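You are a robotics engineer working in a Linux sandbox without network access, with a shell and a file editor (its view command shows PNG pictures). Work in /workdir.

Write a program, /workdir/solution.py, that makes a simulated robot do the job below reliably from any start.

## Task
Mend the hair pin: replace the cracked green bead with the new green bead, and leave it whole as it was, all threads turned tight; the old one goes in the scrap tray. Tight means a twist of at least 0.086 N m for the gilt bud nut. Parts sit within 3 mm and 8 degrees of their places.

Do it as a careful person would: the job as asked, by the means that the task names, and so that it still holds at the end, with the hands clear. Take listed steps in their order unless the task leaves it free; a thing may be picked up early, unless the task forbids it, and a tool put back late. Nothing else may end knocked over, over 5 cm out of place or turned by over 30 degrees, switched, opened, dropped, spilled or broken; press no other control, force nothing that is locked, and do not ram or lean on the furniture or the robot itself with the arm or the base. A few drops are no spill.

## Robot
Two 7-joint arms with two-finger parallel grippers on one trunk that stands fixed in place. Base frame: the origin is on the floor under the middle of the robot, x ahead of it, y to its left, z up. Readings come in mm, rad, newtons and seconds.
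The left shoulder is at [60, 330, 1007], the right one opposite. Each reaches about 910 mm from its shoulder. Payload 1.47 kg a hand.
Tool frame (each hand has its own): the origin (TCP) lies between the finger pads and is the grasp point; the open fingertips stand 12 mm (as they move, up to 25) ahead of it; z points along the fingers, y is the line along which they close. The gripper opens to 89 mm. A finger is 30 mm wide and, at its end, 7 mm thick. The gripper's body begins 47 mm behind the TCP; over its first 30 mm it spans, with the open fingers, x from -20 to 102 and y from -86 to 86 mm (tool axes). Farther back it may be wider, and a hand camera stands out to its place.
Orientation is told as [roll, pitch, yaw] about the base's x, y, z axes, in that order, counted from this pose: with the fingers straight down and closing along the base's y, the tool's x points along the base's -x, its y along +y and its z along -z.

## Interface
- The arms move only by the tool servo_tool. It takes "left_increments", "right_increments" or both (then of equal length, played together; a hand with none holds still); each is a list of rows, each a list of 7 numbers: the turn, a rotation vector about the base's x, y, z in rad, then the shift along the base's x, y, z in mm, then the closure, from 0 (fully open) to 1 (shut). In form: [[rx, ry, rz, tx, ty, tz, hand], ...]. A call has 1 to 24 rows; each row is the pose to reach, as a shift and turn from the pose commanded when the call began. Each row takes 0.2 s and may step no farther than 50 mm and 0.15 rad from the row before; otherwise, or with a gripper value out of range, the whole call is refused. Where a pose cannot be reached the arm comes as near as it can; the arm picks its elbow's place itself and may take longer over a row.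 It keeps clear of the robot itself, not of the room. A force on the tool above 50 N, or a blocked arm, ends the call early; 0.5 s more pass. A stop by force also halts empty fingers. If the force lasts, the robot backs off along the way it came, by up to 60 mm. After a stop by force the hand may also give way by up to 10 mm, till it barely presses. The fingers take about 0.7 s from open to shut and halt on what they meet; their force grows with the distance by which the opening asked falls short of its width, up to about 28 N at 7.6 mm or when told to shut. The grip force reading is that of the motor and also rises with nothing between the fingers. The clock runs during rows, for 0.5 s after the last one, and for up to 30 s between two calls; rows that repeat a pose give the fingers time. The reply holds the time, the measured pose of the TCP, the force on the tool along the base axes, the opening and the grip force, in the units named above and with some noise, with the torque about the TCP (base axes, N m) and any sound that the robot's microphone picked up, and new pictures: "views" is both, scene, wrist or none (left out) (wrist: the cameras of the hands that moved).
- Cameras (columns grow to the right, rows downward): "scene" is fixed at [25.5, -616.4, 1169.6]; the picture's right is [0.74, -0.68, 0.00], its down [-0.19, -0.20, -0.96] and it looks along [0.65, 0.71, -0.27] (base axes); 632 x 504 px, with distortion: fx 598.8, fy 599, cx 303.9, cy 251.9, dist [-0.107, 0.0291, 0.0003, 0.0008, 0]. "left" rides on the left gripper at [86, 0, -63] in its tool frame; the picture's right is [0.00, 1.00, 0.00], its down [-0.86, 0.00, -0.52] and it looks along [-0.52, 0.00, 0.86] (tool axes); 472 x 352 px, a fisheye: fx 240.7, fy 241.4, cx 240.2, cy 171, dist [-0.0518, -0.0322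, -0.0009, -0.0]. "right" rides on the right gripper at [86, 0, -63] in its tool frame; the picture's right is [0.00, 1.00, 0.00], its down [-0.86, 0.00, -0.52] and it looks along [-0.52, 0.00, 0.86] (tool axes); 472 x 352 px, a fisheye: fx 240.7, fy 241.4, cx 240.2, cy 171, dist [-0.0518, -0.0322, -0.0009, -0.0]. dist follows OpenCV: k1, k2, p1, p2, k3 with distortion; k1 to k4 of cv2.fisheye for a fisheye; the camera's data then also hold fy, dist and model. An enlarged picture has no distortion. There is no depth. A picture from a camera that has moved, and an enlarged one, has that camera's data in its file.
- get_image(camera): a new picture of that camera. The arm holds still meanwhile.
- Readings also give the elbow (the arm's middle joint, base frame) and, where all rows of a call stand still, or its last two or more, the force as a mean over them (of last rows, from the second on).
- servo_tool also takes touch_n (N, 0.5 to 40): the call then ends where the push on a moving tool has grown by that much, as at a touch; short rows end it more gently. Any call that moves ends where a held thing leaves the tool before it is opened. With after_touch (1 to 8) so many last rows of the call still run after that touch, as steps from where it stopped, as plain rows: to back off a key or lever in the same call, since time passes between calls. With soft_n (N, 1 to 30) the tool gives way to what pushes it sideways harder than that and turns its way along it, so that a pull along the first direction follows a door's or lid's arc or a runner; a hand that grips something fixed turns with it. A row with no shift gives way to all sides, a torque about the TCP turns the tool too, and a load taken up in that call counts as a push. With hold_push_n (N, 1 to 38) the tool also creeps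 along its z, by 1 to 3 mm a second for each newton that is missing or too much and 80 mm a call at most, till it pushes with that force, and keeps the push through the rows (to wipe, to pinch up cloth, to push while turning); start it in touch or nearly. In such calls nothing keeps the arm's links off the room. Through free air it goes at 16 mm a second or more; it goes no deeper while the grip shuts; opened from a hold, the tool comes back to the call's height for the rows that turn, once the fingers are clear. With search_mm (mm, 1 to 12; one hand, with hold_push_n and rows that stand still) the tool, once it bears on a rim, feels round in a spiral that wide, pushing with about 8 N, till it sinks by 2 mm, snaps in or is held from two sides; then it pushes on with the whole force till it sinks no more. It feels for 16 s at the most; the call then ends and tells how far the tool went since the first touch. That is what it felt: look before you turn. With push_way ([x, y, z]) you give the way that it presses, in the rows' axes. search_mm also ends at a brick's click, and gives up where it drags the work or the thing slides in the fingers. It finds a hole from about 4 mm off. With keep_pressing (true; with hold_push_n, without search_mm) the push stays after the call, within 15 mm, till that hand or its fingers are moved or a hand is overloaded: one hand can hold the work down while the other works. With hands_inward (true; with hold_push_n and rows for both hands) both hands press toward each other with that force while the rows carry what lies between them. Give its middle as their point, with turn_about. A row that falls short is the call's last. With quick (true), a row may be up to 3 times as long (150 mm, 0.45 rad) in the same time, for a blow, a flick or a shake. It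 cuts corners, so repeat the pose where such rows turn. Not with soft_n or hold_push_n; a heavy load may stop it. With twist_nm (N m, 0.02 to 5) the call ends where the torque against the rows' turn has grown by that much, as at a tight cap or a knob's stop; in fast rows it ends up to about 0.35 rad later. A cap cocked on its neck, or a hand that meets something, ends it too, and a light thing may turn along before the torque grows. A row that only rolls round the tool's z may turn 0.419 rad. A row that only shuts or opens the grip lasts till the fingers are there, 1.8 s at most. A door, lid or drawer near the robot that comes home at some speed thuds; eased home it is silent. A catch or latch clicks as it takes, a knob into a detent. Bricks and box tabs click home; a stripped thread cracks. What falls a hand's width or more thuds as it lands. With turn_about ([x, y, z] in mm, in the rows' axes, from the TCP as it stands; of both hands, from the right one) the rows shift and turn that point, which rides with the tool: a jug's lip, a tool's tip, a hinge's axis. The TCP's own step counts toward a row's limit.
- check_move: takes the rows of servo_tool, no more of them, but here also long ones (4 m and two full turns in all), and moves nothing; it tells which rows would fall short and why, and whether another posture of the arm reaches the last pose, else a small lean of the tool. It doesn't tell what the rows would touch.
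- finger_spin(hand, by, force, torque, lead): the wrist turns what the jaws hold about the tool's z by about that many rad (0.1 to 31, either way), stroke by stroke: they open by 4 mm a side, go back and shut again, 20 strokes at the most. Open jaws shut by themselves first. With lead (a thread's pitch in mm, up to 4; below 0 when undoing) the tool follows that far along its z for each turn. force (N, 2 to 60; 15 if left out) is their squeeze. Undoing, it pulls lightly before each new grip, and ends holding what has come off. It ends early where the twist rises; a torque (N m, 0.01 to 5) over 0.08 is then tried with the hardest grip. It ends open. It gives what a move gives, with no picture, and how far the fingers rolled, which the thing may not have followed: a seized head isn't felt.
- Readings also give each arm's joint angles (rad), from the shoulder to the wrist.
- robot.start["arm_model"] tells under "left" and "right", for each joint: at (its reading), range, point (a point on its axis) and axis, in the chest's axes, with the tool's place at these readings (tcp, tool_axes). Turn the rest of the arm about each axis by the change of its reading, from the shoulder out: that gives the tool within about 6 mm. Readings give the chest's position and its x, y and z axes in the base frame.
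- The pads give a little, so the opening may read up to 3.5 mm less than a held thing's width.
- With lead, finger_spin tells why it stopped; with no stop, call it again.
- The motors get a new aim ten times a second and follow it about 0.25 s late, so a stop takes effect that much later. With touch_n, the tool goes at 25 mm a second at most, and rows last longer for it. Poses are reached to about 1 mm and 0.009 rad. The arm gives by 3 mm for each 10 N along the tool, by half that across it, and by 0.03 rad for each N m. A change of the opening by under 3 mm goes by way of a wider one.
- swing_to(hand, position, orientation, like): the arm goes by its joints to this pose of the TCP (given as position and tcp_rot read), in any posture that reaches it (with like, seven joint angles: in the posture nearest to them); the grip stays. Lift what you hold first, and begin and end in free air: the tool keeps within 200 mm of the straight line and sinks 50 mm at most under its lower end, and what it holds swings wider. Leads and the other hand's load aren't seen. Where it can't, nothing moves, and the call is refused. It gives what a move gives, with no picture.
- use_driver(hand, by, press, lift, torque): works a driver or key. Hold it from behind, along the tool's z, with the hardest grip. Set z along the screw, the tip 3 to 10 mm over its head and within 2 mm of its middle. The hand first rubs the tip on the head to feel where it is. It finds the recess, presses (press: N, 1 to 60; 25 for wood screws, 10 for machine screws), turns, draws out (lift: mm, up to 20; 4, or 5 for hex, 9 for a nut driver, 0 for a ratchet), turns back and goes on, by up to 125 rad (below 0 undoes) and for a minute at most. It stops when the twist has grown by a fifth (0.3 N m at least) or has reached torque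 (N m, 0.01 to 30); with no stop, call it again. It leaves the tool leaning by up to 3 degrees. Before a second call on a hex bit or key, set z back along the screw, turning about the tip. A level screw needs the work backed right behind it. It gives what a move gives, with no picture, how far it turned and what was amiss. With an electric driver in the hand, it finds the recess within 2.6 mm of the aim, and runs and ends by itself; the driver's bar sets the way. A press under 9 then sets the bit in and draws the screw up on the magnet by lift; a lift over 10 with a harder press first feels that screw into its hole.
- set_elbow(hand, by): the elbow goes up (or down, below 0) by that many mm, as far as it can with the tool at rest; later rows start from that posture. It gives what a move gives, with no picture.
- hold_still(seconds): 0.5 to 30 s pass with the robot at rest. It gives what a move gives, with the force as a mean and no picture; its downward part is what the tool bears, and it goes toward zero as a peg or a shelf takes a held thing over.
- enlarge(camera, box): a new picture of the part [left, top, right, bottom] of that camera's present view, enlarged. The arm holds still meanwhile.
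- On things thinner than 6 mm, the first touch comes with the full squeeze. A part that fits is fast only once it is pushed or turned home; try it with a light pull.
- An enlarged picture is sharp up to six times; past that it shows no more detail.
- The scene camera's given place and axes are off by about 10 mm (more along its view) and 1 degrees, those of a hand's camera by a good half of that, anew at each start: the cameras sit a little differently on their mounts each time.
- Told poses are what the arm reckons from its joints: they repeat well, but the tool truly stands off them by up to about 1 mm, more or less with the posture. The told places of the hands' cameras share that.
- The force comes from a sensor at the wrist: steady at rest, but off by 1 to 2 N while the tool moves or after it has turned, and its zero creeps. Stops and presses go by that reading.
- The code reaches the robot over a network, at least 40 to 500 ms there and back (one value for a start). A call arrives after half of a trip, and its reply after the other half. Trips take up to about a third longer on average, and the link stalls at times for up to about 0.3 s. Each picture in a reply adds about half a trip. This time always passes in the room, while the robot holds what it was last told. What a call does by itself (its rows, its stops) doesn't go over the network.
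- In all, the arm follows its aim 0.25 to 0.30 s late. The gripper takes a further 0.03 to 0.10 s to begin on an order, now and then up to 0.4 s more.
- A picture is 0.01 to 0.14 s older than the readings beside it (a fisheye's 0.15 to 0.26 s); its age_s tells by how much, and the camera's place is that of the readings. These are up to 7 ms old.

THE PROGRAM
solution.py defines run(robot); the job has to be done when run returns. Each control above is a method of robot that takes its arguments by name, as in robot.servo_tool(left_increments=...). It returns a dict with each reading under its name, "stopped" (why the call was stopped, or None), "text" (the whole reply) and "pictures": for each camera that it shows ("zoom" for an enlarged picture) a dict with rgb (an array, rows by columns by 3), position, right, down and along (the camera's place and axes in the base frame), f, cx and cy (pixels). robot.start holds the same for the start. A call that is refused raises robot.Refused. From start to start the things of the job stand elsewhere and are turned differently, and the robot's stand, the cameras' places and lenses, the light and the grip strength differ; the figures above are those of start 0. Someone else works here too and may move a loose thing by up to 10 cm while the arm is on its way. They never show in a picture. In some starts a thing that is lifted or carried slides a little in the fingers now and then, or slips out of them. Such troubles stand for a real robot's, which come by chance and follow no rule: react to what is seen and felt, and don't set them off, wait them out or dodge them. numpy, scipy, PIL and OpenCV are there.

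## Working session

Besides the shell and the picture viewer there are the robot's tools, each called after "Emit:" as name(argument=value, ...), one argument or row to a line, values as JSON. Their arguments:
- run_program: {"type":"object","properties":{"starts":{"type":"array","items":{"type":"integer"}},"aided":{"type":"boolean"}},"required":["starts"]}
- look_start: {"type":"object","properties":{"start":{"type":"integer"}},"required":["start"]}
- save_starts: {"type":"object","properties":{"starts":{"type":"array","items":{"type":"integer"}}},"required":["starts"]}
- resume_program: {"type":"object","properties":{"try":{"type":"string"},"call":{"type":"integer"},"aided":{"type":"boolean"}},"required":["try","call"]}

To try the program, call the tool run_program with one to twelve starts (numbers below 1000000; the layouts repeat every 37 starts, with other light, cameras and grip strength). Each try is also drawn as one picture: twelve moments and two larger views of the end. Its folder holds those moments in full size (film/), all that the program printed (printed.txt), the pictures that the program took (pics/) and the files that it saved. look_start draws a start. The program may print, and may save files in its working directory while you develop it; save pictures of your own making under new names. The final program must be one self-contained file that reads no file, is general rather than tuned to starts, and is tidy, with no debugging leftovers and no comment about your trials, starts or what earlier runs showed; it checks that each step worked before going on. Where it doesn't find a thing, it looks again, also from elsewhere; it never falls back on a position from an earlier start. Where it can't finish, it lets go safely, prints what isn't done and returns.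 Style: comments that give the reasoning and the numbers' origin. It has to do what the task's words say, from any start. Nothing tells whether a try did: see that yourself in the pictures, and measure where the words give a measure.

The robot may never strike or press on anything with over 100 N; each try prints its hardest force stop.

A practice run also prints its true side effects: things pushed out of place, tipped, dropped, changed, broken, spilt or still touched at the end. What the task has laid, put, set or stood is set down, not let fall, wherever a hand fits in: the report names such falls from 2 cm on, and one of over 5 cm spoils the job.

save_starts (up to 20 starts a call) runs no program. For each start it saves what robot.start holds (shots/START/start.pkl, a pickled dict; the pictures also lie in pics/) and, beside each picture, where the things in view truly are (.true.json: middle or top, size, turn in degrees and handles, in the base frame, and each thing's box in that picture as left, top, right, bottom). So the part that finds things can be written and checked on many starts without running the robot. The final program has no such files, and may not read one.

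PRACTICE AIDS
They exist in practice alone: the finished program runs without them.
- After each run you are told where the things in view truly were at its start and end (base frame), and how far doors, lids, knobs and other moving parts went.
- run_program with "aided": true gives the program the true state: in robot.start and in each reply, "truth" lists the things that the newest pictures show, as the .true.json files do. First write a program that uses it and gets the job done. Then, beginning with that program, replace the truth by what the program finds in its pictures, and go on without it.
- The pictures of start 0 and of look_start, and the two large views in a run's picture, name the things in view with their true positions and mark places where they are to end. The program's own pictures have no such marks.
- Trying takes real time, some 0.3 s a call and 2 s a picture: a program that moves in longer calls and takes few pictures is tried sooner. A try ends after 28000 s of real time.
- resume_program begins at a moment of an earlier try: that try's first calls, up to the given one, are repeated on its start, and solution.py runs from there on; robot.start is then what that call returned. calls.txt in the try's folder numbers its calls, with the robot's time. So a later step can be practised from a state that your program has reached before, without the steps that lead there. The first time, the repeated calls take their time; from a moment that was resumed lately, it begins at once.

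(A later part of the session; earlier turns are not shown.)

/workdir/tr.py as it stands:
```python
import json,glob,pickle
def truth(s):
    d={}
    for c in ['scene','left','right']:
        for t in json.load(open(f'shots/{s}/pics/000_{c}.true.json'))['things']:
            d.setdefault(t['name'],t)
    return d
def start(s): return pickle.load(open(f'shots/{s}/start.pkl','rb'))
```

View /workdir/pics/m0.png

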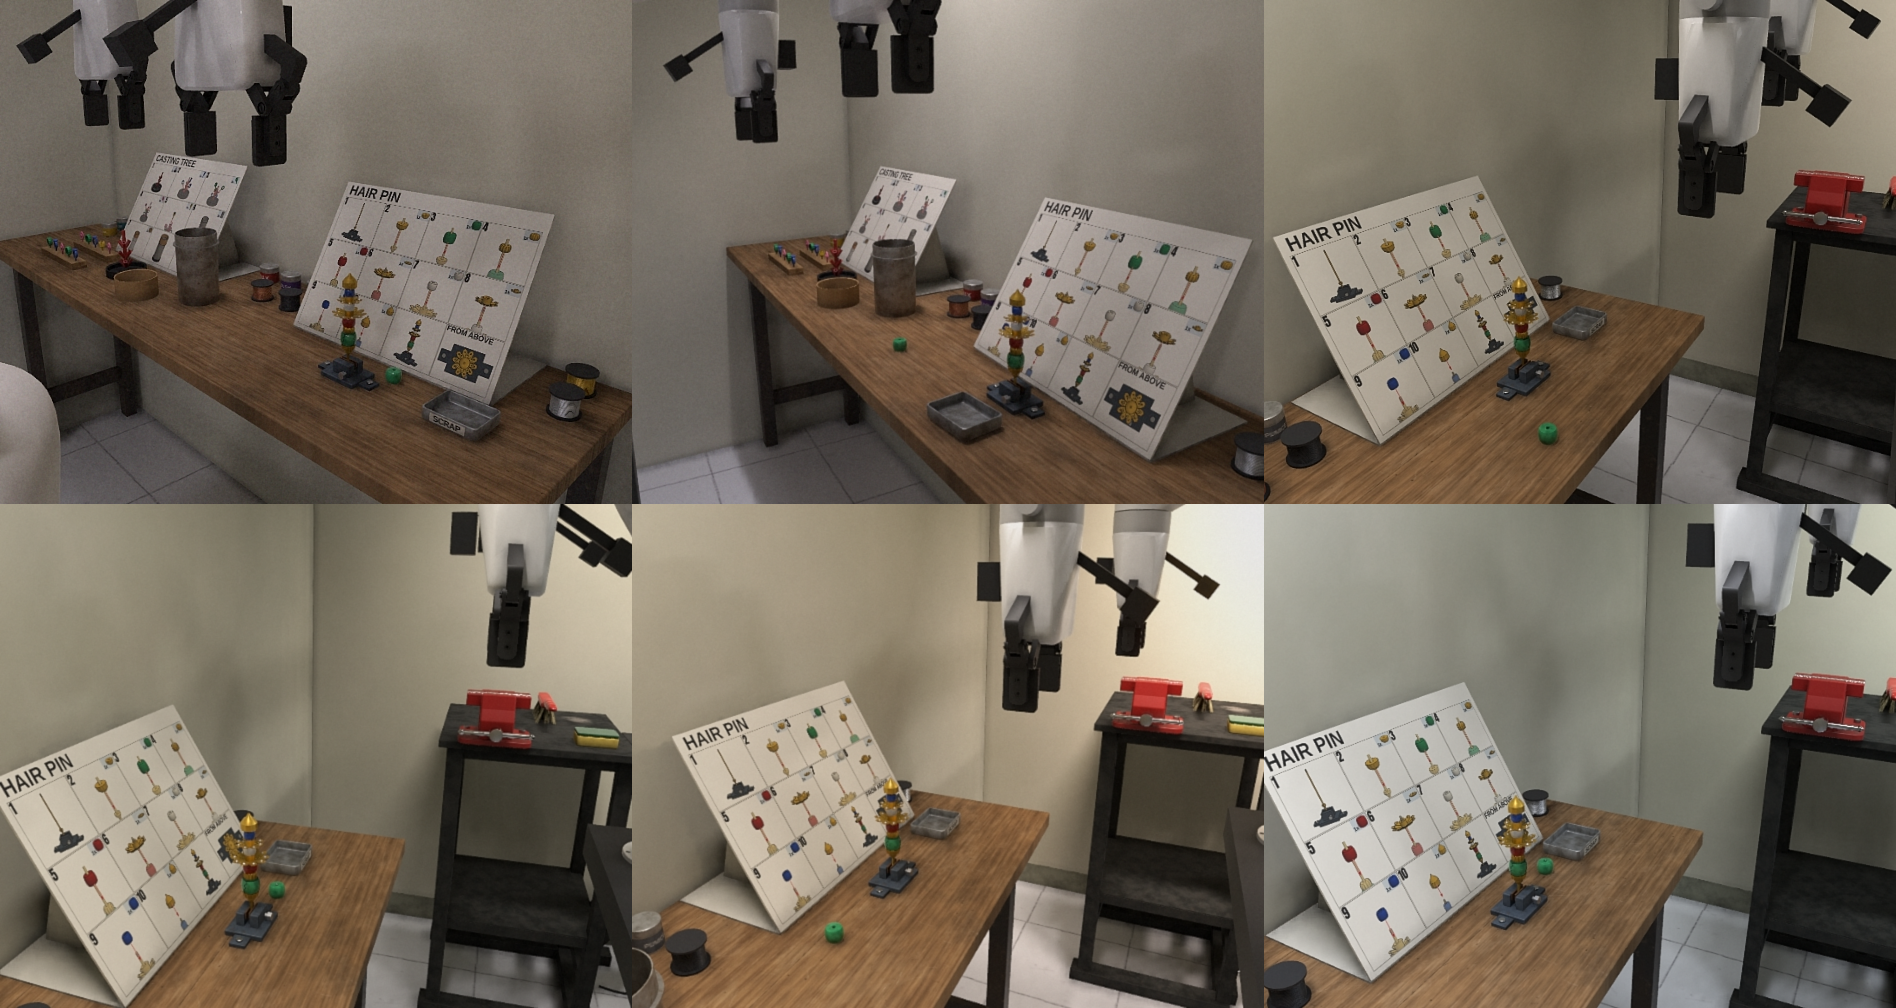

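```bash
cd /workdir; python3 -c "
from tr import *
base=set(truth(0))
for s in range(37):
    d=truth(s); st=start(s)
    if s>=31 or s==17: print(s, d['gilt bud nut']['centre'],d['new green bead']['centre'],d['pin scrap']['top'],d['pin scrap']['yaw'],st['pictures']['scene']['position'])
    for k in set(d)-base: print('  ',s,d[k])
    for k in base-set(d): print('  missing',s,k)
    for k in d:
        if 'size' not in d[k]: print(s,d[k])
    print(s,[(c,round(p['f']),p['rgb'].shape[:2],p.get('model')) for c,p in st['pictures'].items()]) if s<6 else None
"
python3 -c "
from PIL import Image
W=Image.new('RGB',(632*3,504*2))
for i,s in enumerate([17,25,30,26,8,6]):
    W.paste(Image.open(f'/workdir/shots/{s}/pics/000_scene.png'),(632*(i%3),504*(i//3)))
W.save(f'/workdir/pics/ma.png')
"
```

```text
0 [('scene', 599, (504, 632), 'radial'), ('right', 241, (352, 472), 'fisheye'), ('left', 241, (352, 472), 'fisheye')]
1 [('scene', 596, (504, 632), 'radial'), ('right', 241, (352, 472), 'fisheye'), ('left', 241, (352, 472), 'fisheye')]
2 [('scene', 562, (504, 632), 'radial'), ('right', 241, (352, 472), 'fisheye'), ('left', 241, (352, 472), 'fisheye')]
3 [('scene', 588, (504, 632), 'radial'), ('right', 241, (352, 472), 'fisheye'), ('left', 241, (352, 472), 'fisheye')]
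4 [('scene', 550, (504, 632), 'radial'), ('right', 241, (352, 472), 'fisheye'), ('left', 241, (352, 472), 'fisheye')]
5 [('scene', 624, (504, 632), 'radial'), ('right', 241, (352, 472), 'fisheye'), ('left', 241, (352, 472), 'fisheye')]
17 [675.0, -180.0, 882.0] [560.0, 66.0, 730.0] [641.0, -74.0, 724.0] 56.0 [ 399.1 -889.1 1096.8]
   17 {'name': 'scrap tray', 'centre': [641.0, -74.0, 730.0], 'size': [90.0, 70.0, 20.0], 'yaw': 56.0, 'tilt': 0, 'foot_top_z': [720.0, 740.0], 'box': [296, 352, 354, 389]}
31 [675.0, 20.0, 882.0] [696.0, -61.0, 730.0] [690.0, -180.0, 724.0] -90.0 [ 189.3  608.9 1165.6]
   31 {'name': 'vice screw bar', 'centre': [350.0, -625.0, 866.0], 'handles': [[350.0, -623.0, 866.0]], 'moves': 'turns', 'axis': [0.0, -1.0, 0.0], 'pivot': [350.0, -641.0, 866.0], 'now': 0.0, 'shut_open': [0.0, 200.0], 'box': [553, 256, 640, 276]}
31 {'name': 'vice screw bar', 'centre': [350.0, -625.0, 866.0], 'handles': [[350.0, -623.0, 866.0]], 'moves': 'turns', 'axis': [0.0, -1.0, 0.0], 'pivot': [350.0, -641.0, 866.0], 'now': 0.0, 'shut_open': [0.0, 200.0], 'box': [553, 256, 640, 276]}
32 [675.0, 20.0, 882.0] [658.0, 350.0, 730.0] [690.0, -180.0, 724.0] -90.0 [ 387.4 -678.8 1256.7]
33 [675.0, 20.0, 882.0] [617.0, 15.0, 730.0] [690.0, -180.0, 724.0] -90.0 [ 336.7  703.4 1091.6]
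34 [675.0, -30.0, 882.0] [599.0, 237.0, 730.0] [600.0, 30.0, 724.0] 172.0 [ 165.9  657.4 1162.2]
35 [675.0, 70.0, 882.0] [578.0, 352.0, 730.0] [690.0, -130.0, 724.0] -90.0 [ 317.1 -645.5 1152. ]
36 [675.0, 20.0, 882.0] [692.0, 99.0, 730.0] [690.0, -180.0, 724.0] -90.0 [ 380.1  679.5 1229.3]
```

View /workdir/pics/ma.png

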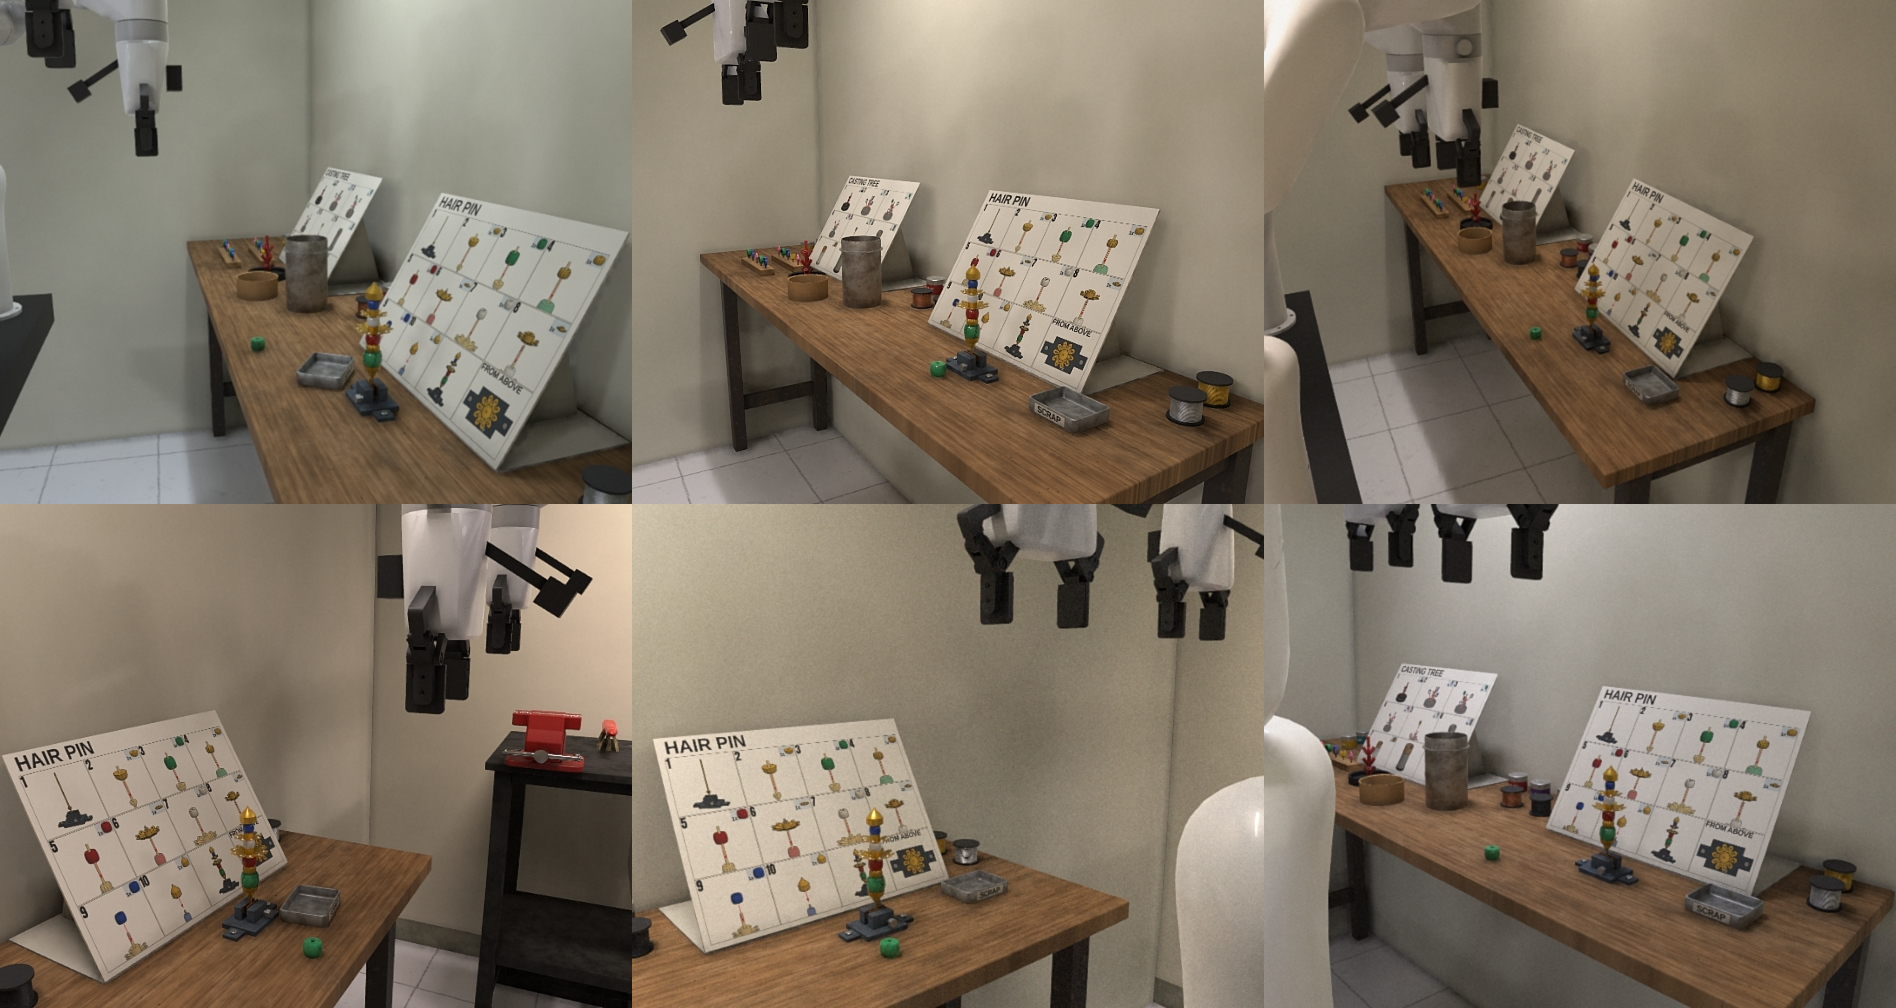

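```bash
cd /workdir; cat > lib0.py <<'E'
import numpy as np, cv2, pickle
from scipy.spatial.transform import Rotation as Rot
R0=np.diag([-1.,1.,-1.])
def rot_of(rpy): return Rot.from_euler('xyz',rpy).as_matrix()@R0
def rpy_of(R): return Rot.from_matrix(R@R0.T).as_euler('xyz')
def tool(head,tilt):
    """camera on top, fingers pointing along heading, tilt from vertical"""
    h=np.array([np.cos(head),np.sin(head),0]); up=np.array([0,0,1.])
    z=h*np.sin(tilt)-up*np.cos(tilt); x=h*np.cos(tilt)+up*np.sin(tilt)
    return np.column_stack([x,np.cross(z,x),z])
def project(pic,P):
    P=np.atleast_2d(P)-pic['position']; c=np.column_stack([P@pic['right'],P@pic['down'],P@pic['along']])
    K=np.array([[pic['f'],0,pic['cx']],[0,pic.get('fy',pic['f']),pic['cy']],[0,0,1.]])
    if pic.get('model')=='fisheye':
        return cv2.fisheye.projectPoints(c[None],np.zeros(3),np.zeros(3),K,np.array(pic['dist']))[0].reshape(-1,2)
    return cv2.projectPoints(c,np.zeros(3),np.zeros(3),K,np.array(pic.get('dist',np.zeros(5)),float))[0].reshape(-1,2)
class Arm:
    def __init__(s,robot,side):
        s.r=robot; s.side=side; s.last=robot.start; s.g=0. if robot.start[side+'_opening']>80 else 1.
    @property
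    def p(s): return np.array(s.last[s.side+'_position'])
    @property
    def R(s): return rot_of(s.last[s.side+'_tcp_rot'])
    def rows(s,rows,**k):
        s.last=s.r.servo_tool(**{s.side+'_increments':[list(map(float,r)) for r in rows]},**k); return s.last
    def go(s,p=None,R=None,g=None,step=40,hold=0,**k):
        p=s.p if p is None else np.array(p,float); R=s.R if R is None else R
        if g is not None: s.g=g
        while True:
            d=p-s.p; w=Rot.from_matrix(R@s.R.T).as_rotvec()
            n=max(1,int(np.ceil(max(np.linalg.norm(d)/step,np.linalg.norm(w)/.14))))
            m=min(n,24-hold)
            rows=[[*(w*i/n),*(d*i/n),s.g] for i in range(1,m+1)]
            s.rows(rows+[rows[-1]]*hold,**k)
            if m==n or s.last['stopped']: return s.last
    def say(s,t=''):
        l=s.last; k=s.side+'_'
        print(t,'t',l['time_s'],l[k+'position'],l[k+'tcp_rot'],'F',l[k+'contact_force'],'T',l[k+'torque'],'op',l[k+'opening'],l[k+'finger_force'],l['stopped'])
LOG=[]
def keep(tag,r):
    LOG.append((tag,r)); pickle.dump(LOG,open('log.pkl','wb')); return r
def zoom(robot,cam,pic,P,half,tag):
    u,v=project(pic,P)[0]
    return keep(tag,robot.enlarge(camera=cam,box=[int(u-half),int(v-half*.78),int(u+half),int(v+half*.78)]))
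E
cat > e1.py <<'E'
def run(robot):
    T={t['name']:t for t in robot.start['truth']} if isinstance(robot.start['truth'],list) else robot.start['truth']
    print(T)
    sc=robot.start['pictures']['scene']
    pin=np.array([675,-30,830.])
    r=zoom(robot,'scene',sc,pin,60,'pin'); print(r['text']); print({k:(v if k!='rgb' else v.shape) for k,v in r['pictures']['zoom'].items()})
    keep('card',robot.enlarge(camera='scene',box=[290,175,560,400]))
    a=Arm(robot,'right')
    R=tool(np.radians(20),np.radians(60))
    r=robot.swing_to(hand='right',position=[560,-80,1000],orientation=list(rpy_of(R))); a.last=r; print(r['text'])
    a.go([600,-57,900],R,views='both'); keep('a',a.last); print(a.last['text'])
    a.go([590,-61,810],tool(np.radians(20),np.radians(85)),views='both'); keep('b',a.last); print(a.last['text'])
    r=zoom(robot,'right',a.last['pictures']['right'],pin,110,'pinw'); print(r['text']); print({k:(v if k!='rgb' else v.shape) for k,v in r['pictures']['zoom'].items()})
    a.go([600,-57,930],R)
    a.go([665,-34,930],R,g=.7,views='both'); keep('c',a.last); print(a.last['text'])
    zoom(robot,'right',a.last['pictures']['right'],[675,-30,880],70,'pinw')
    zoom(robot,'scene',sc,[640,-34,950],120,'hand')
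    for i in range(4):
        a.go([665,-34,930],R); a.say()
E
cat lib0.py e1.py > solution.py
```

```text
(no output)
```

Emit:
run_program(
  starts=[0],
  aided=true,
)

```text
start 0: the program ran to its end; ended at 17 s after 14 calls; force stops 0; side effects: none; picture: runs/003_start0/film.png
truly, at the start (base frame, mm): gilt foot cup middle [675.0, -30.0, 773.0], turned -90.0 degrees; new green bead middle [716.0, -90.0, 730.0], turned -180.0 degrees; fluted gilt bead middle [675.0, -30.0, 803.0], turned -90.0 degrees; red bead middle [675.0, -30.0, 816.0], turned -90.0 degrees; large petal ring middle [675.0, -30.0, 829.0], turned -90.0 degrees; white bead middle [675.0, -30.0, 841.0], turned -90.0 degrees; small petal ring middle [675.0, -30.0, 852.0], turned -90.0 degrees; blue bead middle [675.0, -30.0, 864.0], turned -90.0 degrees; gilt bud nut middle [675.0, -30.0, 882.0], turned -90.0 degrees; cracked green bead middle [675.0, -30.0, 788.0], turned -90.0 degrees; pin scrap top [690.0, -230.0, 724.0], turned -90.0 degrees
truly, at the end (base frame, mm): gilt foot cup middle [675.0, -30.0, 773.0], turned -90.0 degrees; new green bead middle [716.0, -90.0, 730.0], turned -180.0 degrees; fluted gilt bead middle [675.0, -30.0, 803.0], turned -90.0 degrees; red bead middle [675.0, -30.0, 816.0], turned -90.0 degrees; large petal ring middle [675.0, -30.0, 829.0], turned -90.0 degrees; white bead middle [675.0, -30.0, 841.0], turned -90.0 degrees; small petal ring middle [675.0, -30.0, 852.0], turned -90.0 degrees; blue bead middle [675.0, -30.0, 864.0], turned -90.0 degrees; gilt bud nut middle [675.0, -30.0, 882.0], turned -90.0 degrees; cracked green bead middle [675.0, -30.0, 788.0], turned -90.0 degrees; pin scrap top [690.0,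 -230.0, 724.0], turned -90.0 degrees; hair pin leaflet middle [846.0, -30.0, 853.0], turned -90.0 degrees; scrap tray middle [690.0, -230.0, 730.0], turned -90.0 degrees; steel wire spool middle [815.0, -325.0, 738.0], turned -90.0 degrees; iron wire spool middle [815.0, 260.0, 738.0], turned -90.0 degrees; brass wire spool middle [895.0, -315.0, 738.0], turned -90.0 degrees
0.176]
right_elbow: [178.3, -205.0, 1250.1]
right joints allow a turn about the tool's z of: [5.236, -5.411]
chest position: [0.0, 0.2, 1007.0]
chest axes: [[1.0, 0.0, 0.0], [0.0, 1.0, -0.0001], [0.0, 0.0001, 1.0]]
time_s: 7.4
left_position: [377.1, 105.5, 1134.5]
left_tcp_rot: [0.0, -0.002, 0.0]
left_contact_force: [0.1, 0.1, -0.1]
left_torque: [0.0, 0.03, 0.01]
left_opening: 88.9
left_finger_force: 0.0
left_joint angles: [0.881, -0.288, -0.215, 1.848, -0.061, 1.573, -2.468]
left_elbow: [47.1, 363.1, 1303.1]
right_position: [590.4, -61.2, 811.2]
right_tcp_rot: [0.016, 1.486, -2.778]
right_contact_force: [-1.1, -0.9, -0.1]
right_torque: [0.01, -0.01, 0.06]
right_opening: 88.9
right_finger_force: 0.1
right_joint angles: [0.887, 1.117, -0.354, 2.136, 0.332, -1.454, 0.328]
right_elbow: [254.0, -120.9, 1091.0]
right joints allow a turn about the tool's z of: [4.712, -4.712]
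chest position: [0.0, 0.1, 1007.0]
chest axes: [[1.0, 0.0, 0.0], [0.0, 1.0, 0.0], [0.0, 0.0, 1.0]]
1.70 times; it has an f, cx and cy of its own
{'position': array([537.7, -79.9, 901.6]), 'right': array([ 0.3406, -0.9402,  0.0013]), 'down': array([-0.5528, -0.2014, -0.8086]), 'along': array([ 0.7606,  0.2746, -0.5884]), 'f': 408.2, 'cx': 239.1, 'cy': 329.8, 'age_s': 0.216, 'rgb': (472, 472, 3)}
time_s: 11.7
left_position: [377.2, 105.5, 1134.4]
left_tcp_rot: [0.0, -0.002, 0.0]
left_contact_force: [0.3, -0.1, 0.0]
left_torque: [0.01, 0.06, 0.0]
left_opening: 88.9
left_finger_force: 0.0
left_joint angles: [0.881, -0.286, -0.215, 1.848, -0.061, 1.573, -2.468]
left_elbow: [47.1, 363.1, 1303.1]
right_position: [665.3, -34.3, 929.5]
right_tcp_rot: [0.011, 1.047, -2.784]
right_contact_force: [-1.4, -0.7, -0.1]
right_torque: [0.06, -0.1, 0.03]
right_opening: 26.9
right_finger_force: 0.0
right_joint angles: [0.855, 0.513, -0.412, 2.129, 0.051, -0.496, 0.192]
right_elbow: [198.0, -204.0, 1239.2]
right joints allow a turn about the tool's z of: [5.411, -5.585]
chest position: [0.0, 0.1, 1007.0]
chest axes: [[1.0, 0.0, 0.0], [0.0, 1.0, 0.0], [0.0, 0.0, 1.0]]
 t 13.8 [664.5, -33.9, 930.5] [-0.014, 1.051, -2.803] F [-1.6, -0.6, 0.0] T [0.04, -0.11, -0.01] op 26.9 0.2 None
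 t 14.8 [665.9, -33.5, 929.5] [0.011, 1.047, -2.784] F [-1.2, -0.7, -0.1] T [0.05, -0.09, 0.03] op 26.9 0.1 None
 t 15.9 [665.6, -35.2, 930.2] [-0.003, 1.042, -2.798] F [-0.9, -0.7, 0.2] T [0.04, -0.03, 0.04] op 26.9 0.0 None
 t 16.9 [663.7, -33.6, 929.9] [0.002, 1.054, -2.791] F [-1.2, -0.7, -0.2] T [0.06, -0.1, 0.03] op 26.9 0.1 None
```

```bash
cd /workdir/runs/003_start0; ls . pics; cat calls.txt | cut -c1-200; head -c 3500 printed.txt | tail -c 1800; python3 -c "
from PIL import Image
import glob
fs=sorted(glob.glob('pics/*.png'))
for f in fs: print(f,Image.open(f).size)
"
cat > /workdir/mont.py <<'E'
import sys
from PIL import Image, ImageDraw
def mont(fs,out,cols=3,size=None,labels=None):
    ims=[Image.open(f).convert('RGB') if isinstance(f,str) else Image.fromarray(f) for f in fs]
    if size: ims=[i.resize((int(i.width*size/max(i.size)),int(i.height*size/max(i.size))),Image.LANCZOS) for i in ims]
    w=max(i.width for i in ims);h=max(i.height for i in ims)
    W=Image.new('RGB',(w*cols,h*((len(ims)+cols-1)//cols)))
    for k,i in enumerate(ims):
        W.paste(i,(w*(k%cols),h*(k//cols)))
        t=labels[k] if labels else (fs[k].split('/')[-1] if isinstance(fs[k],str) else '')
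        ImageDraw.Draw(W).text((w*(k%cols)+3,h*(k//cols)+3),t,fill=(0,255,255))
    W.save(out)
if __name__=='__main__': mont(sys.argv[4:],sys.argv[1],int(sys.argv[2]),int(sys.argv[3]))
E
python3 /workdir/mont.py /workdir/pics/a.png 3 0 pics/*zoom*.png
```

```text
.:
calls.txt
film
film.png
log.pkl
pics
printed.txt
solution.py

pics:
000_left.json
000_left.png
000_right.json
000_right.png
000_scene.json
000_scene.png
001_zoom.json
001_zoom.png
002_zoom.json
002_zoom.png
004_right.json
004_right.png
004_scene.json
004_scene.png
005_right.json
005_right.png
005_scene.json
005_scene.png
006_zoom.json
006_zoom.png
008_right.json
008_right.png
008_scene.json
008_scene.png
009_zoom.json
009_zoom.png
010_zoom.json
010_zoom.png
1 0.1 s enlarge
2 0.5 s enlarge
3 4.0 s swing_to
4 5.5 s servo_tool
5 7.4 s servo_tool
6 7.9 s enlarge
7 9.9 s servo_tool
8 11.7 s servo_tool
9 12.2 s enlarge
10 12.7 s enlarge
11 13.8 s servo_tool
12 14.8 s servo_tool
13 15.9 s servo_tool
14 16.9 s servo_tool
 -90.0}}
5.23 times; it has an f, cx and cy of its own
{'position': array([  25.5, -616.4, 1169.6]), 'right': array([ 0.7362, -0.6767,  0.    ]), 'down': array([-0.1855, -0.2018, -0.9617]), 'along': array([ 0.6508,  0.708 , -0.2742]), 'f': 3132.8, 'cx': 41.6, 'cy': -43.1, 'age_s': 0.072, 'rgb': (504, 632, 3)}
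time_s: 4.0
left_position: [377.1, 105.5, 1134.4]
left_tcp_rot: [0.0, -0.002, -0.002]
left_contact_force: [0.1, 0.0, 0.0]
left_torque: [-0.01, 0.03, 0.0]
left_opening: 88.9
left_finger_force: 0.1
left_joint angles: [0.881, -0.286, -0.215, 1.848, -0.061, 1.573, -2.468]
left_elbow: [47.1, 363.1, 1303.1]
right_position: [559.5, -79.9, 999.5]
right_tcp_rot: [-0.002, 1.046, -2.794]
right_contact_force: [-1.3, -0.8, -0.1]
right_torque: [0.05, -0.1, 0.05]
right_opening: 88.9
right_finger_force: 0.0
right_joint angles: [1.194, 0.028, -0.567, 2.513, 0.522, -0.478, -0.316]
right_elbow: [106.0, -292.0, 1299.1]
chest position: [0.0, 0.1, 1007.0]
chest axes: [[1.0, 0.0, 0.0], [0.0, 1.0, 0.0], [0.0, 0.0, 1.0]]
time_s: 5.5
left_position: [377.1, 105.6, 1134.5]
left_tcp_rot: [0.0, -0.002, -0.002]
left_contact_force: [0.1, 0.2, 0.0]
left_torque: [-0.01, 0.02, 0.0]
left_opening: 88.9
left_finger_force: 0.1
left_joint angles: [0.881, -0.288, -0.215, 1.848, -0.061, 1.573, -2.468]
left_elbow: [47.1, 363.1, 1303.1]
right_position: [600.4, -56.6, 900.5]
right_tcp_rot: [0.0, 1.046, -2.793]
right_contact_force: [-1.6, -0.3, 0.2]
right_torque: [0.01, -0.08, -0.01]
right_opening: 88.9
right_finger_force: 0.0
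right_joint angles: [0.949, 0.452, -0.449, 2.382, 0.11, -0.675, 0.176]
right_elbow: [178.3, -205.0, 1250.1]
right joints allow a turn about the tool's z of: [5.236, -5.411]
chest position: [0.0, 0.2, 1007.0]
chest axes: [[1.0, 0.0, 0.0], [0.0, 1.0, -0.0001], [0.0, 0.0001, 1.0]]
time_s: 7pics/000_left.png (472, 352)
pics/000_right.png (472, 352)
pics/000_scene.png (632, 504)
pics/001_zoom.png (632, 504)
pics/002_zoom.png (632, 504)
pics/004_right.png (472, 352)
pics/004_scene.png (632, 504)
pics/005_right.png (472, 352)
pics/005_scene.png (632, 504)
pics/006_zoom.png (472, 472)
pics/008_right.png (472, 352)
pics/008_scene.png (632, 504)
pics/009_zoom.png (472, 472)
pics/010_zoom.png (632, 504)
```

View /workdir/pics/a.png

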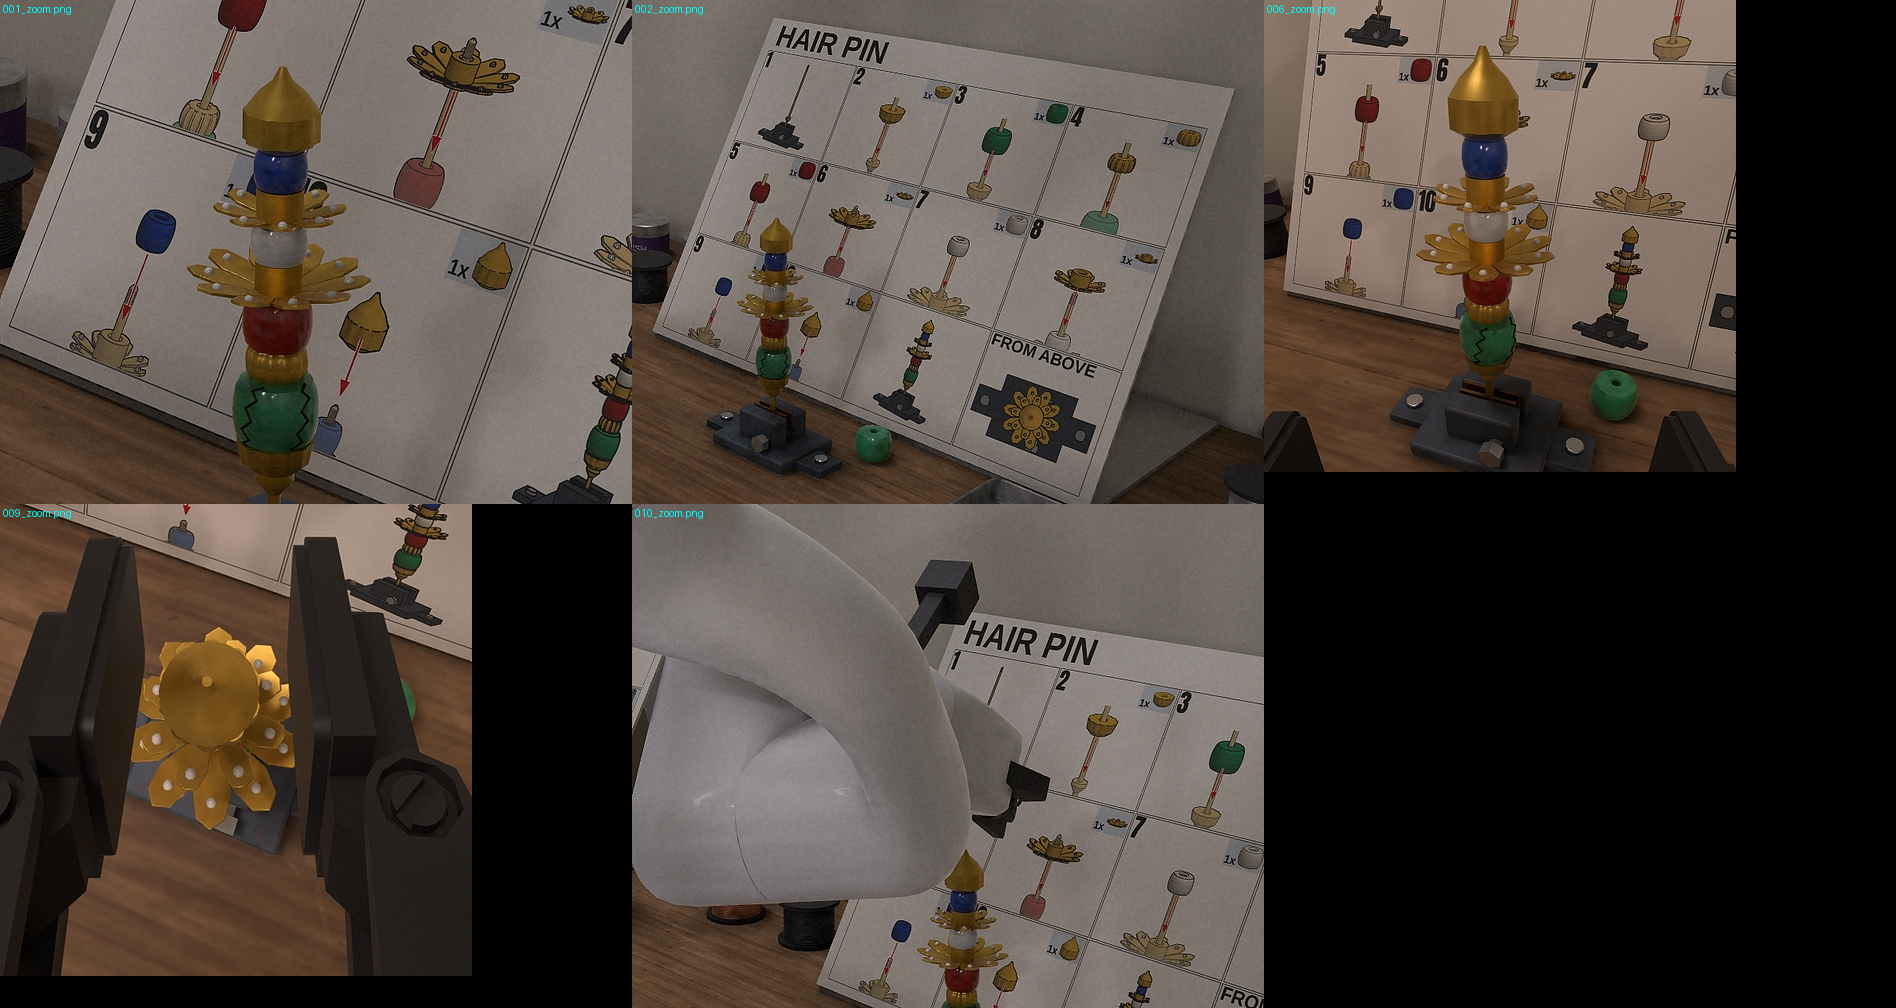

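```bash
cd /workdir; cat > e2.py <<'E'
def run(robot):
    sc=robot.start['pictures']['scene']
    a=Arm(robot,'right')
    a.go([600,-130,900],R0); a.say('start')
    p0=a.p; c=np.zeros(3)
    def mv(d,n=1,hold=0,**k):
        nonlocal c
        d=np.array(d,float); c=c+d
        a.rows([[0,0,0,*(d*i/n),a.g] for i in range(1,n+1)]+[[0,0,0,*d,a.g]]*hold,**k)
        print(d,n,hold,k,'err',np.round(a.p-p0-c,2),a.last['right_tcp_rot'],a.last['time_s'])
    for i in range(3): mv([0,0,0])
    a.last=robot.hold_still(seconds=2); print('hold',a.p-p0)
    for i in range(4): mv([.3,0,0])
    for i in range(4): mv([-.3,0,0])
    for i in range(4): mv([0,0,-2])
    a.last=robot.hold_still(seconds=2); print('hold',a.p-p0-c)
    for i in range(4): mv([0,0,-10],2,2)
    for i in range(3): mv([0,0,-10],2,touch_n=3)
    for i in range(3): mv([0,40,0],2); mv([0,-40,0],2)
    for g in (0,.5,.7,.8,1):
        a.go([600,-130,755],R0,g=g,hold=3)
        a.go([600,-130,725],R0,step=2,touch_n=3); a.say('touch g=%.1f'%g)
    print(a.last['text'])
    a.go([600,-130,930],R0,g=.5)
    a.go([675,-30,930],R0); a.say()
    a.go([675,-30,893],R0,step=5,touch_n=4,views='wrist'); a.say()
    zoom(robot,'right',a.last['pictures']['right'],[675,-30,875],60,'n')
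    for k in range(3):
        a.last=robot.finger_spin(hand='right',by=-20,lead=-1.0,force=15); print(a.last['text'])
        r=robot.get_image(camera='right')
        zoom(robot,'right',r['pictures']['right'],[675,-30,875],60,'n')
        if a.last['right_opening']<24: break
    a.g=1
    a.go(a.p+[0,0,25],step=3,touch_n=5,views='wrist'); a.say()
    zoom(robot,'right',a.last['pictures']['right'],[675,-30,880],40,'n')
    zoom(robot,'scene',sc,[675,-30,880],50,'n')
E
cat lib0.py e2.py > solution.py
```

```text
(no output)
```

Emit:
run_program(
  starts=[0],
  aided=true,
)

```text
start 0: the program ran to its end; ended at 256 s after 57 calls; force stops 0; side effects: pin bud is still touched; picture: runs/004_start0/film.png
truly, at the start (base frame, mm): gilt foot cup middle [675.0, -30.0, 773.0], turned -90.0 degrees; new green bead middle [716.0, -90.0, 730.0], turned -180.0 degrees; fluted gilt bead middle [675.0, -30.0, 803.0], turned -90.0 degrees; red bead middle [675.0, -30.0, 816.0], turned -90.0 degrees; large petal ring middle [675.0, -30.0, 829.0], turned -90.0 degrees; white bead middle [675.0, -30.0, 841.0], turned -90.0 degrees; small petal ring middle [675.0, -30.0, 852.0], turned -90.0 degrees; blue bead middle [675.0, -30.0, 864.0], turned -90.0 degrees; gilt bud nut middle [675.0, -30.0, 882.0], turned -90.0 degrees; cracked green bead middle [675.0, -30.0, 788.0], turned -90.0 degrees; pin scrap top [690.0, -230.0, 724.0], turned -90.0 degrees
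truly, at the end (base frame, mm): gilt foot cup middle [675.0, -30.0, 773.0], turned -90.0 degrees; new green bead middle [716.0, -90.0, 730.0], turned -180.0 degrees; fluted gilt bead middle [675.0, -30.0, 803.0], turned -90.0 degrees; red bead middle [675.0, -30.0, 816.0], turned -90.0 degrees; large petal ring middle [675.0, -30.0, 829.0], turned -90.0 degrees; white bead middle [675.0, -30.0, 841.0], turned -90.0 degrees; small petal ring middle [675.0, -30.0, 852.0], turned -90.0 degrees; blue bead middle [675.0, -30.0, 864.0], turned -89.0 degrees; gilt bud nut middle [675.0, -31.0, 917.0], turned -73.0 degrees; cracked green bead middle [675.0, -30.0, 788.0], turned -90.0 degrees; pin scrap top [690.0, -230.0, 724.0], turned -90.0 degrees; hair pin leaflet middle [846.0, -30.0, 853.0], turned -90.0 degrees; scrap tray middle [690.0, -230.0, 730.0], turned -90.0 degrees; iron wire spool middle [815.0, 260.0, 738.0], turned -90.0 degrees; steel wire spool middle [815.0, -325.0, 738.0], turned -90.0 degrees; brass wire spool middle [895.0, -315.0, 738.0], turned -90.0 degrees
on: [377.1, 105.6, 1134.5]
left_tcp_rot: [0.0, -0.002, 0.0]
left_contact_force: [0.4, -0.1, 0.2]
left_mean force: [0.26, -0.07, 0.28]
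left_torque: [0.0, 0.06, 0.0]
left_opening: 88.9
left_finger_force: 0.0
left_joint angles: [0.88, -0.288, -0.215, 1.848, -0.061, 1.573, -2.468]
left_elbow: [47.1, 363.1, 1303.1]
right_position: [674.5, -29.6, 895.1]
right_tcp_rot: [-0.012, -0.009, -0.005]
right_contact_force: [0.1, 0.1, 0.1]
right_mean force: [0.11, 0.08, -0.01]
right_torque: [-0.01, 0.02, 0.0]
right_opening: 32.8
right_finger_force: 0.0
right_joint angles: [0.265, 0.894, 0.382, 0.969, -0.319, 1.326, -2.546]
right_elbow: [305.1, -243.0, 1152.9]
chest position: [0.0, 0.1, 1007.0]
chest axes: [[1.0, 0.0, 0.0], [0.0, 1.0, 0.0], [0.0, 0.0, 1.0]]
fingers rolled: -15.708
strokes: 6
time_s: 220.5
left_position: [377.1, 105.6, 1134.5]
left_tcp_rot: [0.0, -0.002, -0.002]
left_contact_force: [0.5, -0.4, 0.3]
left_mean force: [0.48, -0.36, 0.27]
left_torque: [0.06, 0.08, 0.0]
left_opening: 88.9
left_finger_force: 0.1
left_joint angles: [0.88, -0.288, -0.213, 1.848, -0.061, 1.573, -2.468]
left_elbow: [47.1, 363.1, 1303.1]
right_position: [674.4, -29.6, 897.9]
right_tcp_rot: [-0.004, -0.019, 0.176]
right_contact_force: [0.0, 0.1, 0.1]
right_mean force: [-0.04, 0.15, 0.03]
right_torque: [-0.02, -0.01, 0.0]
right_opening: 32.8
right_finger_force: 0.1
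right_joint angles: [0.195, 0.894, 0.503, 0.998, -0.408, 1.318, -2.688]
right_elbow: [307.0, -255.1, 1154.9]
chest position: [0.0, 0.1, 1007.0]
chest axes: [[1.0, 0.0, 0.0], [0.0, 1.0, 0.0], [0.0, 0.0, 1.0]]
fingers rolled: -15.882
strokes: 6
time_s: 251.8
left_position: [377.1, 105.6, 1134.5]
left_tcp_rot: [0.0, -0.002, 0.0]
left_contact_force: [0.6, -0.4, 0.3]
left_torque: [0.06, 0.1, 0.0]
left_opening: 88.9
left_finger_force: 0.0
left_joint angles: [0.88, -0.288, -0.213, 1.848, -0.061, 1.573, -2.468]
left_elbow: [47.1, 363.1, 1303.1]
right_position: [673.9, -30.3, 904.5]
right_tcp_rot: [-0.002, -0.019, 0.171]
right_contact_force: [-0.1, 0.2, -0.2]
right_torque: [-0.03, -0.01, 0.0]
right_opening: 21.4
right_finger_force: 28.7
right_joint angles: [0.19, 0.89, 0.517, 0.991, -0.415, 1.332, -2.683]
right_elbow: [307.1, -256.0, 1156.1]
chest position: [0.0, 0.1, 1007.0]
chest axes: [[1.0, 0.0, 0.0], [0.0, 1.0, 0.0], [0.0, 0.0, 1.0]]
fingers rolled: -6.283
strokes: 3
stopped: it has come off its thread and is still held
 t 255.2 [674.4, -30.0, 929.5] [-0.002, -0.019, 0.171] F [0.0, 0.1, -0.5] T [-0.01, 0.0, 0.0] op 21.4 27.8 None
```

```bash
cd /workdir/runs/004_start0; grep -v '^left\|^chest\|^right' printed.txt; python3 /workdir/mont.py /workdir/pics/a.png 3 0 pics/*zoom*.png
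```

```text
start t 3.3 [599.6, -129.8, 900.5] [0.0, 0.0, 0.002] F [-0.1, 0.1, -0.2] T [-0.01, -0.01, 0.0] op 88.9 0.0 None
[0. 0. 0.] 1 0 {} err [0.1 0.  0. ] [0.0, 0.0, 0.002] 5.2
[0. 0. 0.] 1 0 {} err [ 0.4 -0.1 -0.5] [0.0, 0.0, 0.002] 6.2
[0. 0. 0.] 1 0 {} err [ 0.4 -0.1 -0.5] [0.0, 0.0, 0.002] 7.2
hold [ 0.4 -0.1 -0.5]
[0.3 0.  0. ] 1 0 {} err [ 0.1 -0.1 -0.5] [0.0, 0.0, 0.002] 11.0
[0.3 0.  0. ] 1 0 {} err [ 0.7 -1.  -0.4] [0.0, 0.0, 0.0] 12.1
[0.3 0.  0. ] 1 0 {} err [ 1.   0.  -0.5] [0.0, 0.0, 0.002] 13.1
[0.3 0.  0. ] 1 0 {} err [ 0.6 -0.1 -0.5] [0.0, 0.0, 0.002] 14.1
[-0.3  0.   0. ] 1 0 {} err [ 0.9 -0.1 -0.5] [0.0, 0.0, 0.002] 15.1
[-0.3  0.   0. ] 1 0 {} err [ 1.2 -0.1 -0.5] [0.0, 0.0, 0.002] 16.1
[-0.3  0.   0. ] 1 0 {} err [-0.  -0.1 -0.6] [0.0, 0.0, 0.002] 17.2
[-0.3  0.   0. ] 1 0 {} err [ 0.5 -0.1 -0.5] [0.0, 0.0, 0.002] 18.2
[ 0.  0. -2.] 1 0 {} err [ 0.3 -0.1 -0.9] [0.0, 0.0, 0.002] 19.2
[ 0.  0. -2.] 1 0 {} err [ 0.6 -0.1 -0.7] [0.0, 0.0, 0.002] 20.3
[ 0.  0. -2.] 1 0 {} err [ 0.4 -0.3 -1. ] [0.0, 0.0, 0.002] 21.3
[ 0.  0. -2.] 1 0 {} err [ 0.4  0.1 -0.8] [0.0, 0.0, 0.002] 22.3
hold [ 0.4  0.1 -0.6]
[  0.   0. -10.] 2 2 {} err [ 0.3  0.  -0.6] [0.0, 0.0, 0.002] 26.7
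[  0.   0. -10.] 2 2 {} err [ 0.2  0.1 -0.6] [0.0, 0.0, 0.002] 28.3
[  0.   0. -10.] 2 2 {} err [ 0.5  0.4 -0.4] [0.0, 0.0, 0.002] 30.0
[  0.   0. -10.] 2 2 {} err [ 0.6 -0.2 -0.4] [0.0, 0.0, 0.002] 31.6
[  0.   0. -10.] 2 0 {'touch_n': 3} err [ 0.7 -0.3 -1. ] [-0.002, 0.0, 0.002] 32.8
[  0.   0. -10.] 2 0 {'touch_n': 3} err [ 0.3  0.2 -0.9] [0.0, 0.0, 0.002] 34.1
[  0.   0. -10.] 2 0 {'touch_n': 3} err [ 0.6  0.4 -0.8] [0.0, 0.0, 0.002] 35.3
[ 0. 40.  0.] 2 0 {} err [ 0.7 -0.6 -1.6] [-0.002, 0.0, 0.002] 36.5
[  0. -40.   0.] 2 0 {} err [ 0.4  0.5 -0.9] [0.002, 0.0, 0.002] 37.7
[ 0. 40.  0.] 2 0 {} err [ 0.1 -0.2 -1. ] [-0.002, 0.0, 0.002] 39.0
[  0. -40.   0.] 2 0 {} err [ 0.4  0.5 -0.4] [0.002, 0.0, 0.002] 40.2
[ 0. 40.  0.] 2 0 {} err [ 0.9 -0.4 -0.3] [0.0, 0.0, 0.0] 42.2
[  0. -40.   0.] 2 0 {} err [ 0.2 -0.4 -0.8] [0.002, 0.0, 0.002] 43.4
touch g=0.0 t 49.6 [600.2, -129.3, 733.0] [0.0, 0.0, 0.002] F [0.0, -0.1, 0.3] T [0.02, -0.01, 0.0] op 88.9 0.6 stopped in row 14 (right hand): the force on the tool changed by as much as was asked; the commanded pose now lies on the row's line, as far along as the tool got
touch g=0.5 t 53.5 [599.6, -130.1, 744.4] [0.0, 0.002, -0.007] F [0.0, 0.0, 0.5] T [-0.01, -0.03, 0.01] op 44.9 0.1 stopped in row 8 (right hand): the force on the tool changed by as much as was asked; the commanded pose now lies on the row's line, as far along as the tool got
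touch g=0.7 t 57.2 [600.0, -129.7, 745.8] [0.0, 0.002, 0.001] F [0.0, -0.3, 0.4] T [0.04, -0.02, 0.0] op 26.9 0.1 stopped in row 6 (right hand): the force on the tool changed by as much as was asked; the commanded pose now lies on the row's line, as far along as the tool got
touch g=0.8 t 61.0 [600.1, -129.9, 746.4] [-0.006, -0.004, 0.002] F [0.2, -0.2, 0.4] T [0.01, 0.04, 0.01] op 17.9 0.0 stopped in row 7 (right hand): the force on the tool changed by as much as was asked; the commanded pose now lies on the row's line, as far along as the tool got
touch g=1.0 t 64.8 [600.2, -129.7, 745.2] [0.005, -0.002, 0.002] F [-0.2, -0.1, 0.3] T [0.0, -0.02, 0.0] op 0.0 22.5 stopped in row 7 (right hand): the force on the tool changed by as much as was asked; the commanded pose now lies on the row's line, as far along as the tool got
time_s: 64.8
stopped in row 7 (right hand): the force on the tool changed by as much as was asked; the commanded pose now lies on the row's line, as far along as the tool got
 t 69.0 [675.8, -29.6, 931.6] [-0.004, 0.002, 0.0] F [-0.1, 0.1, -0.1] T [-0.01, -0.01, 0.0] op 44.9 0.1 None
 t 72.3 [674.9, -30.6, 892.5] [0.003, -0.002, 0.0] F [0.1, 0.2, -0.1] T [-0.04, 0.01, 0.0] op 44.9 0.0 None
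time_s: 145.3
fingers rolled: -15.708
strokes: 6
time_s: 220.5
fingers rolled: -15.882
strokes: 6
time_s: 251.8
fingers rolled: -6.283
strokes: 3
stopped: it has come off its thread and is still held
 t 255.2 [674.4, -30.0, 929.5] [-0.002, -0.019, 0.171] F [0.0, 0.1, -0.5] T [-0.01, 0.0, 0.0] op 21.4 27.8 None
```

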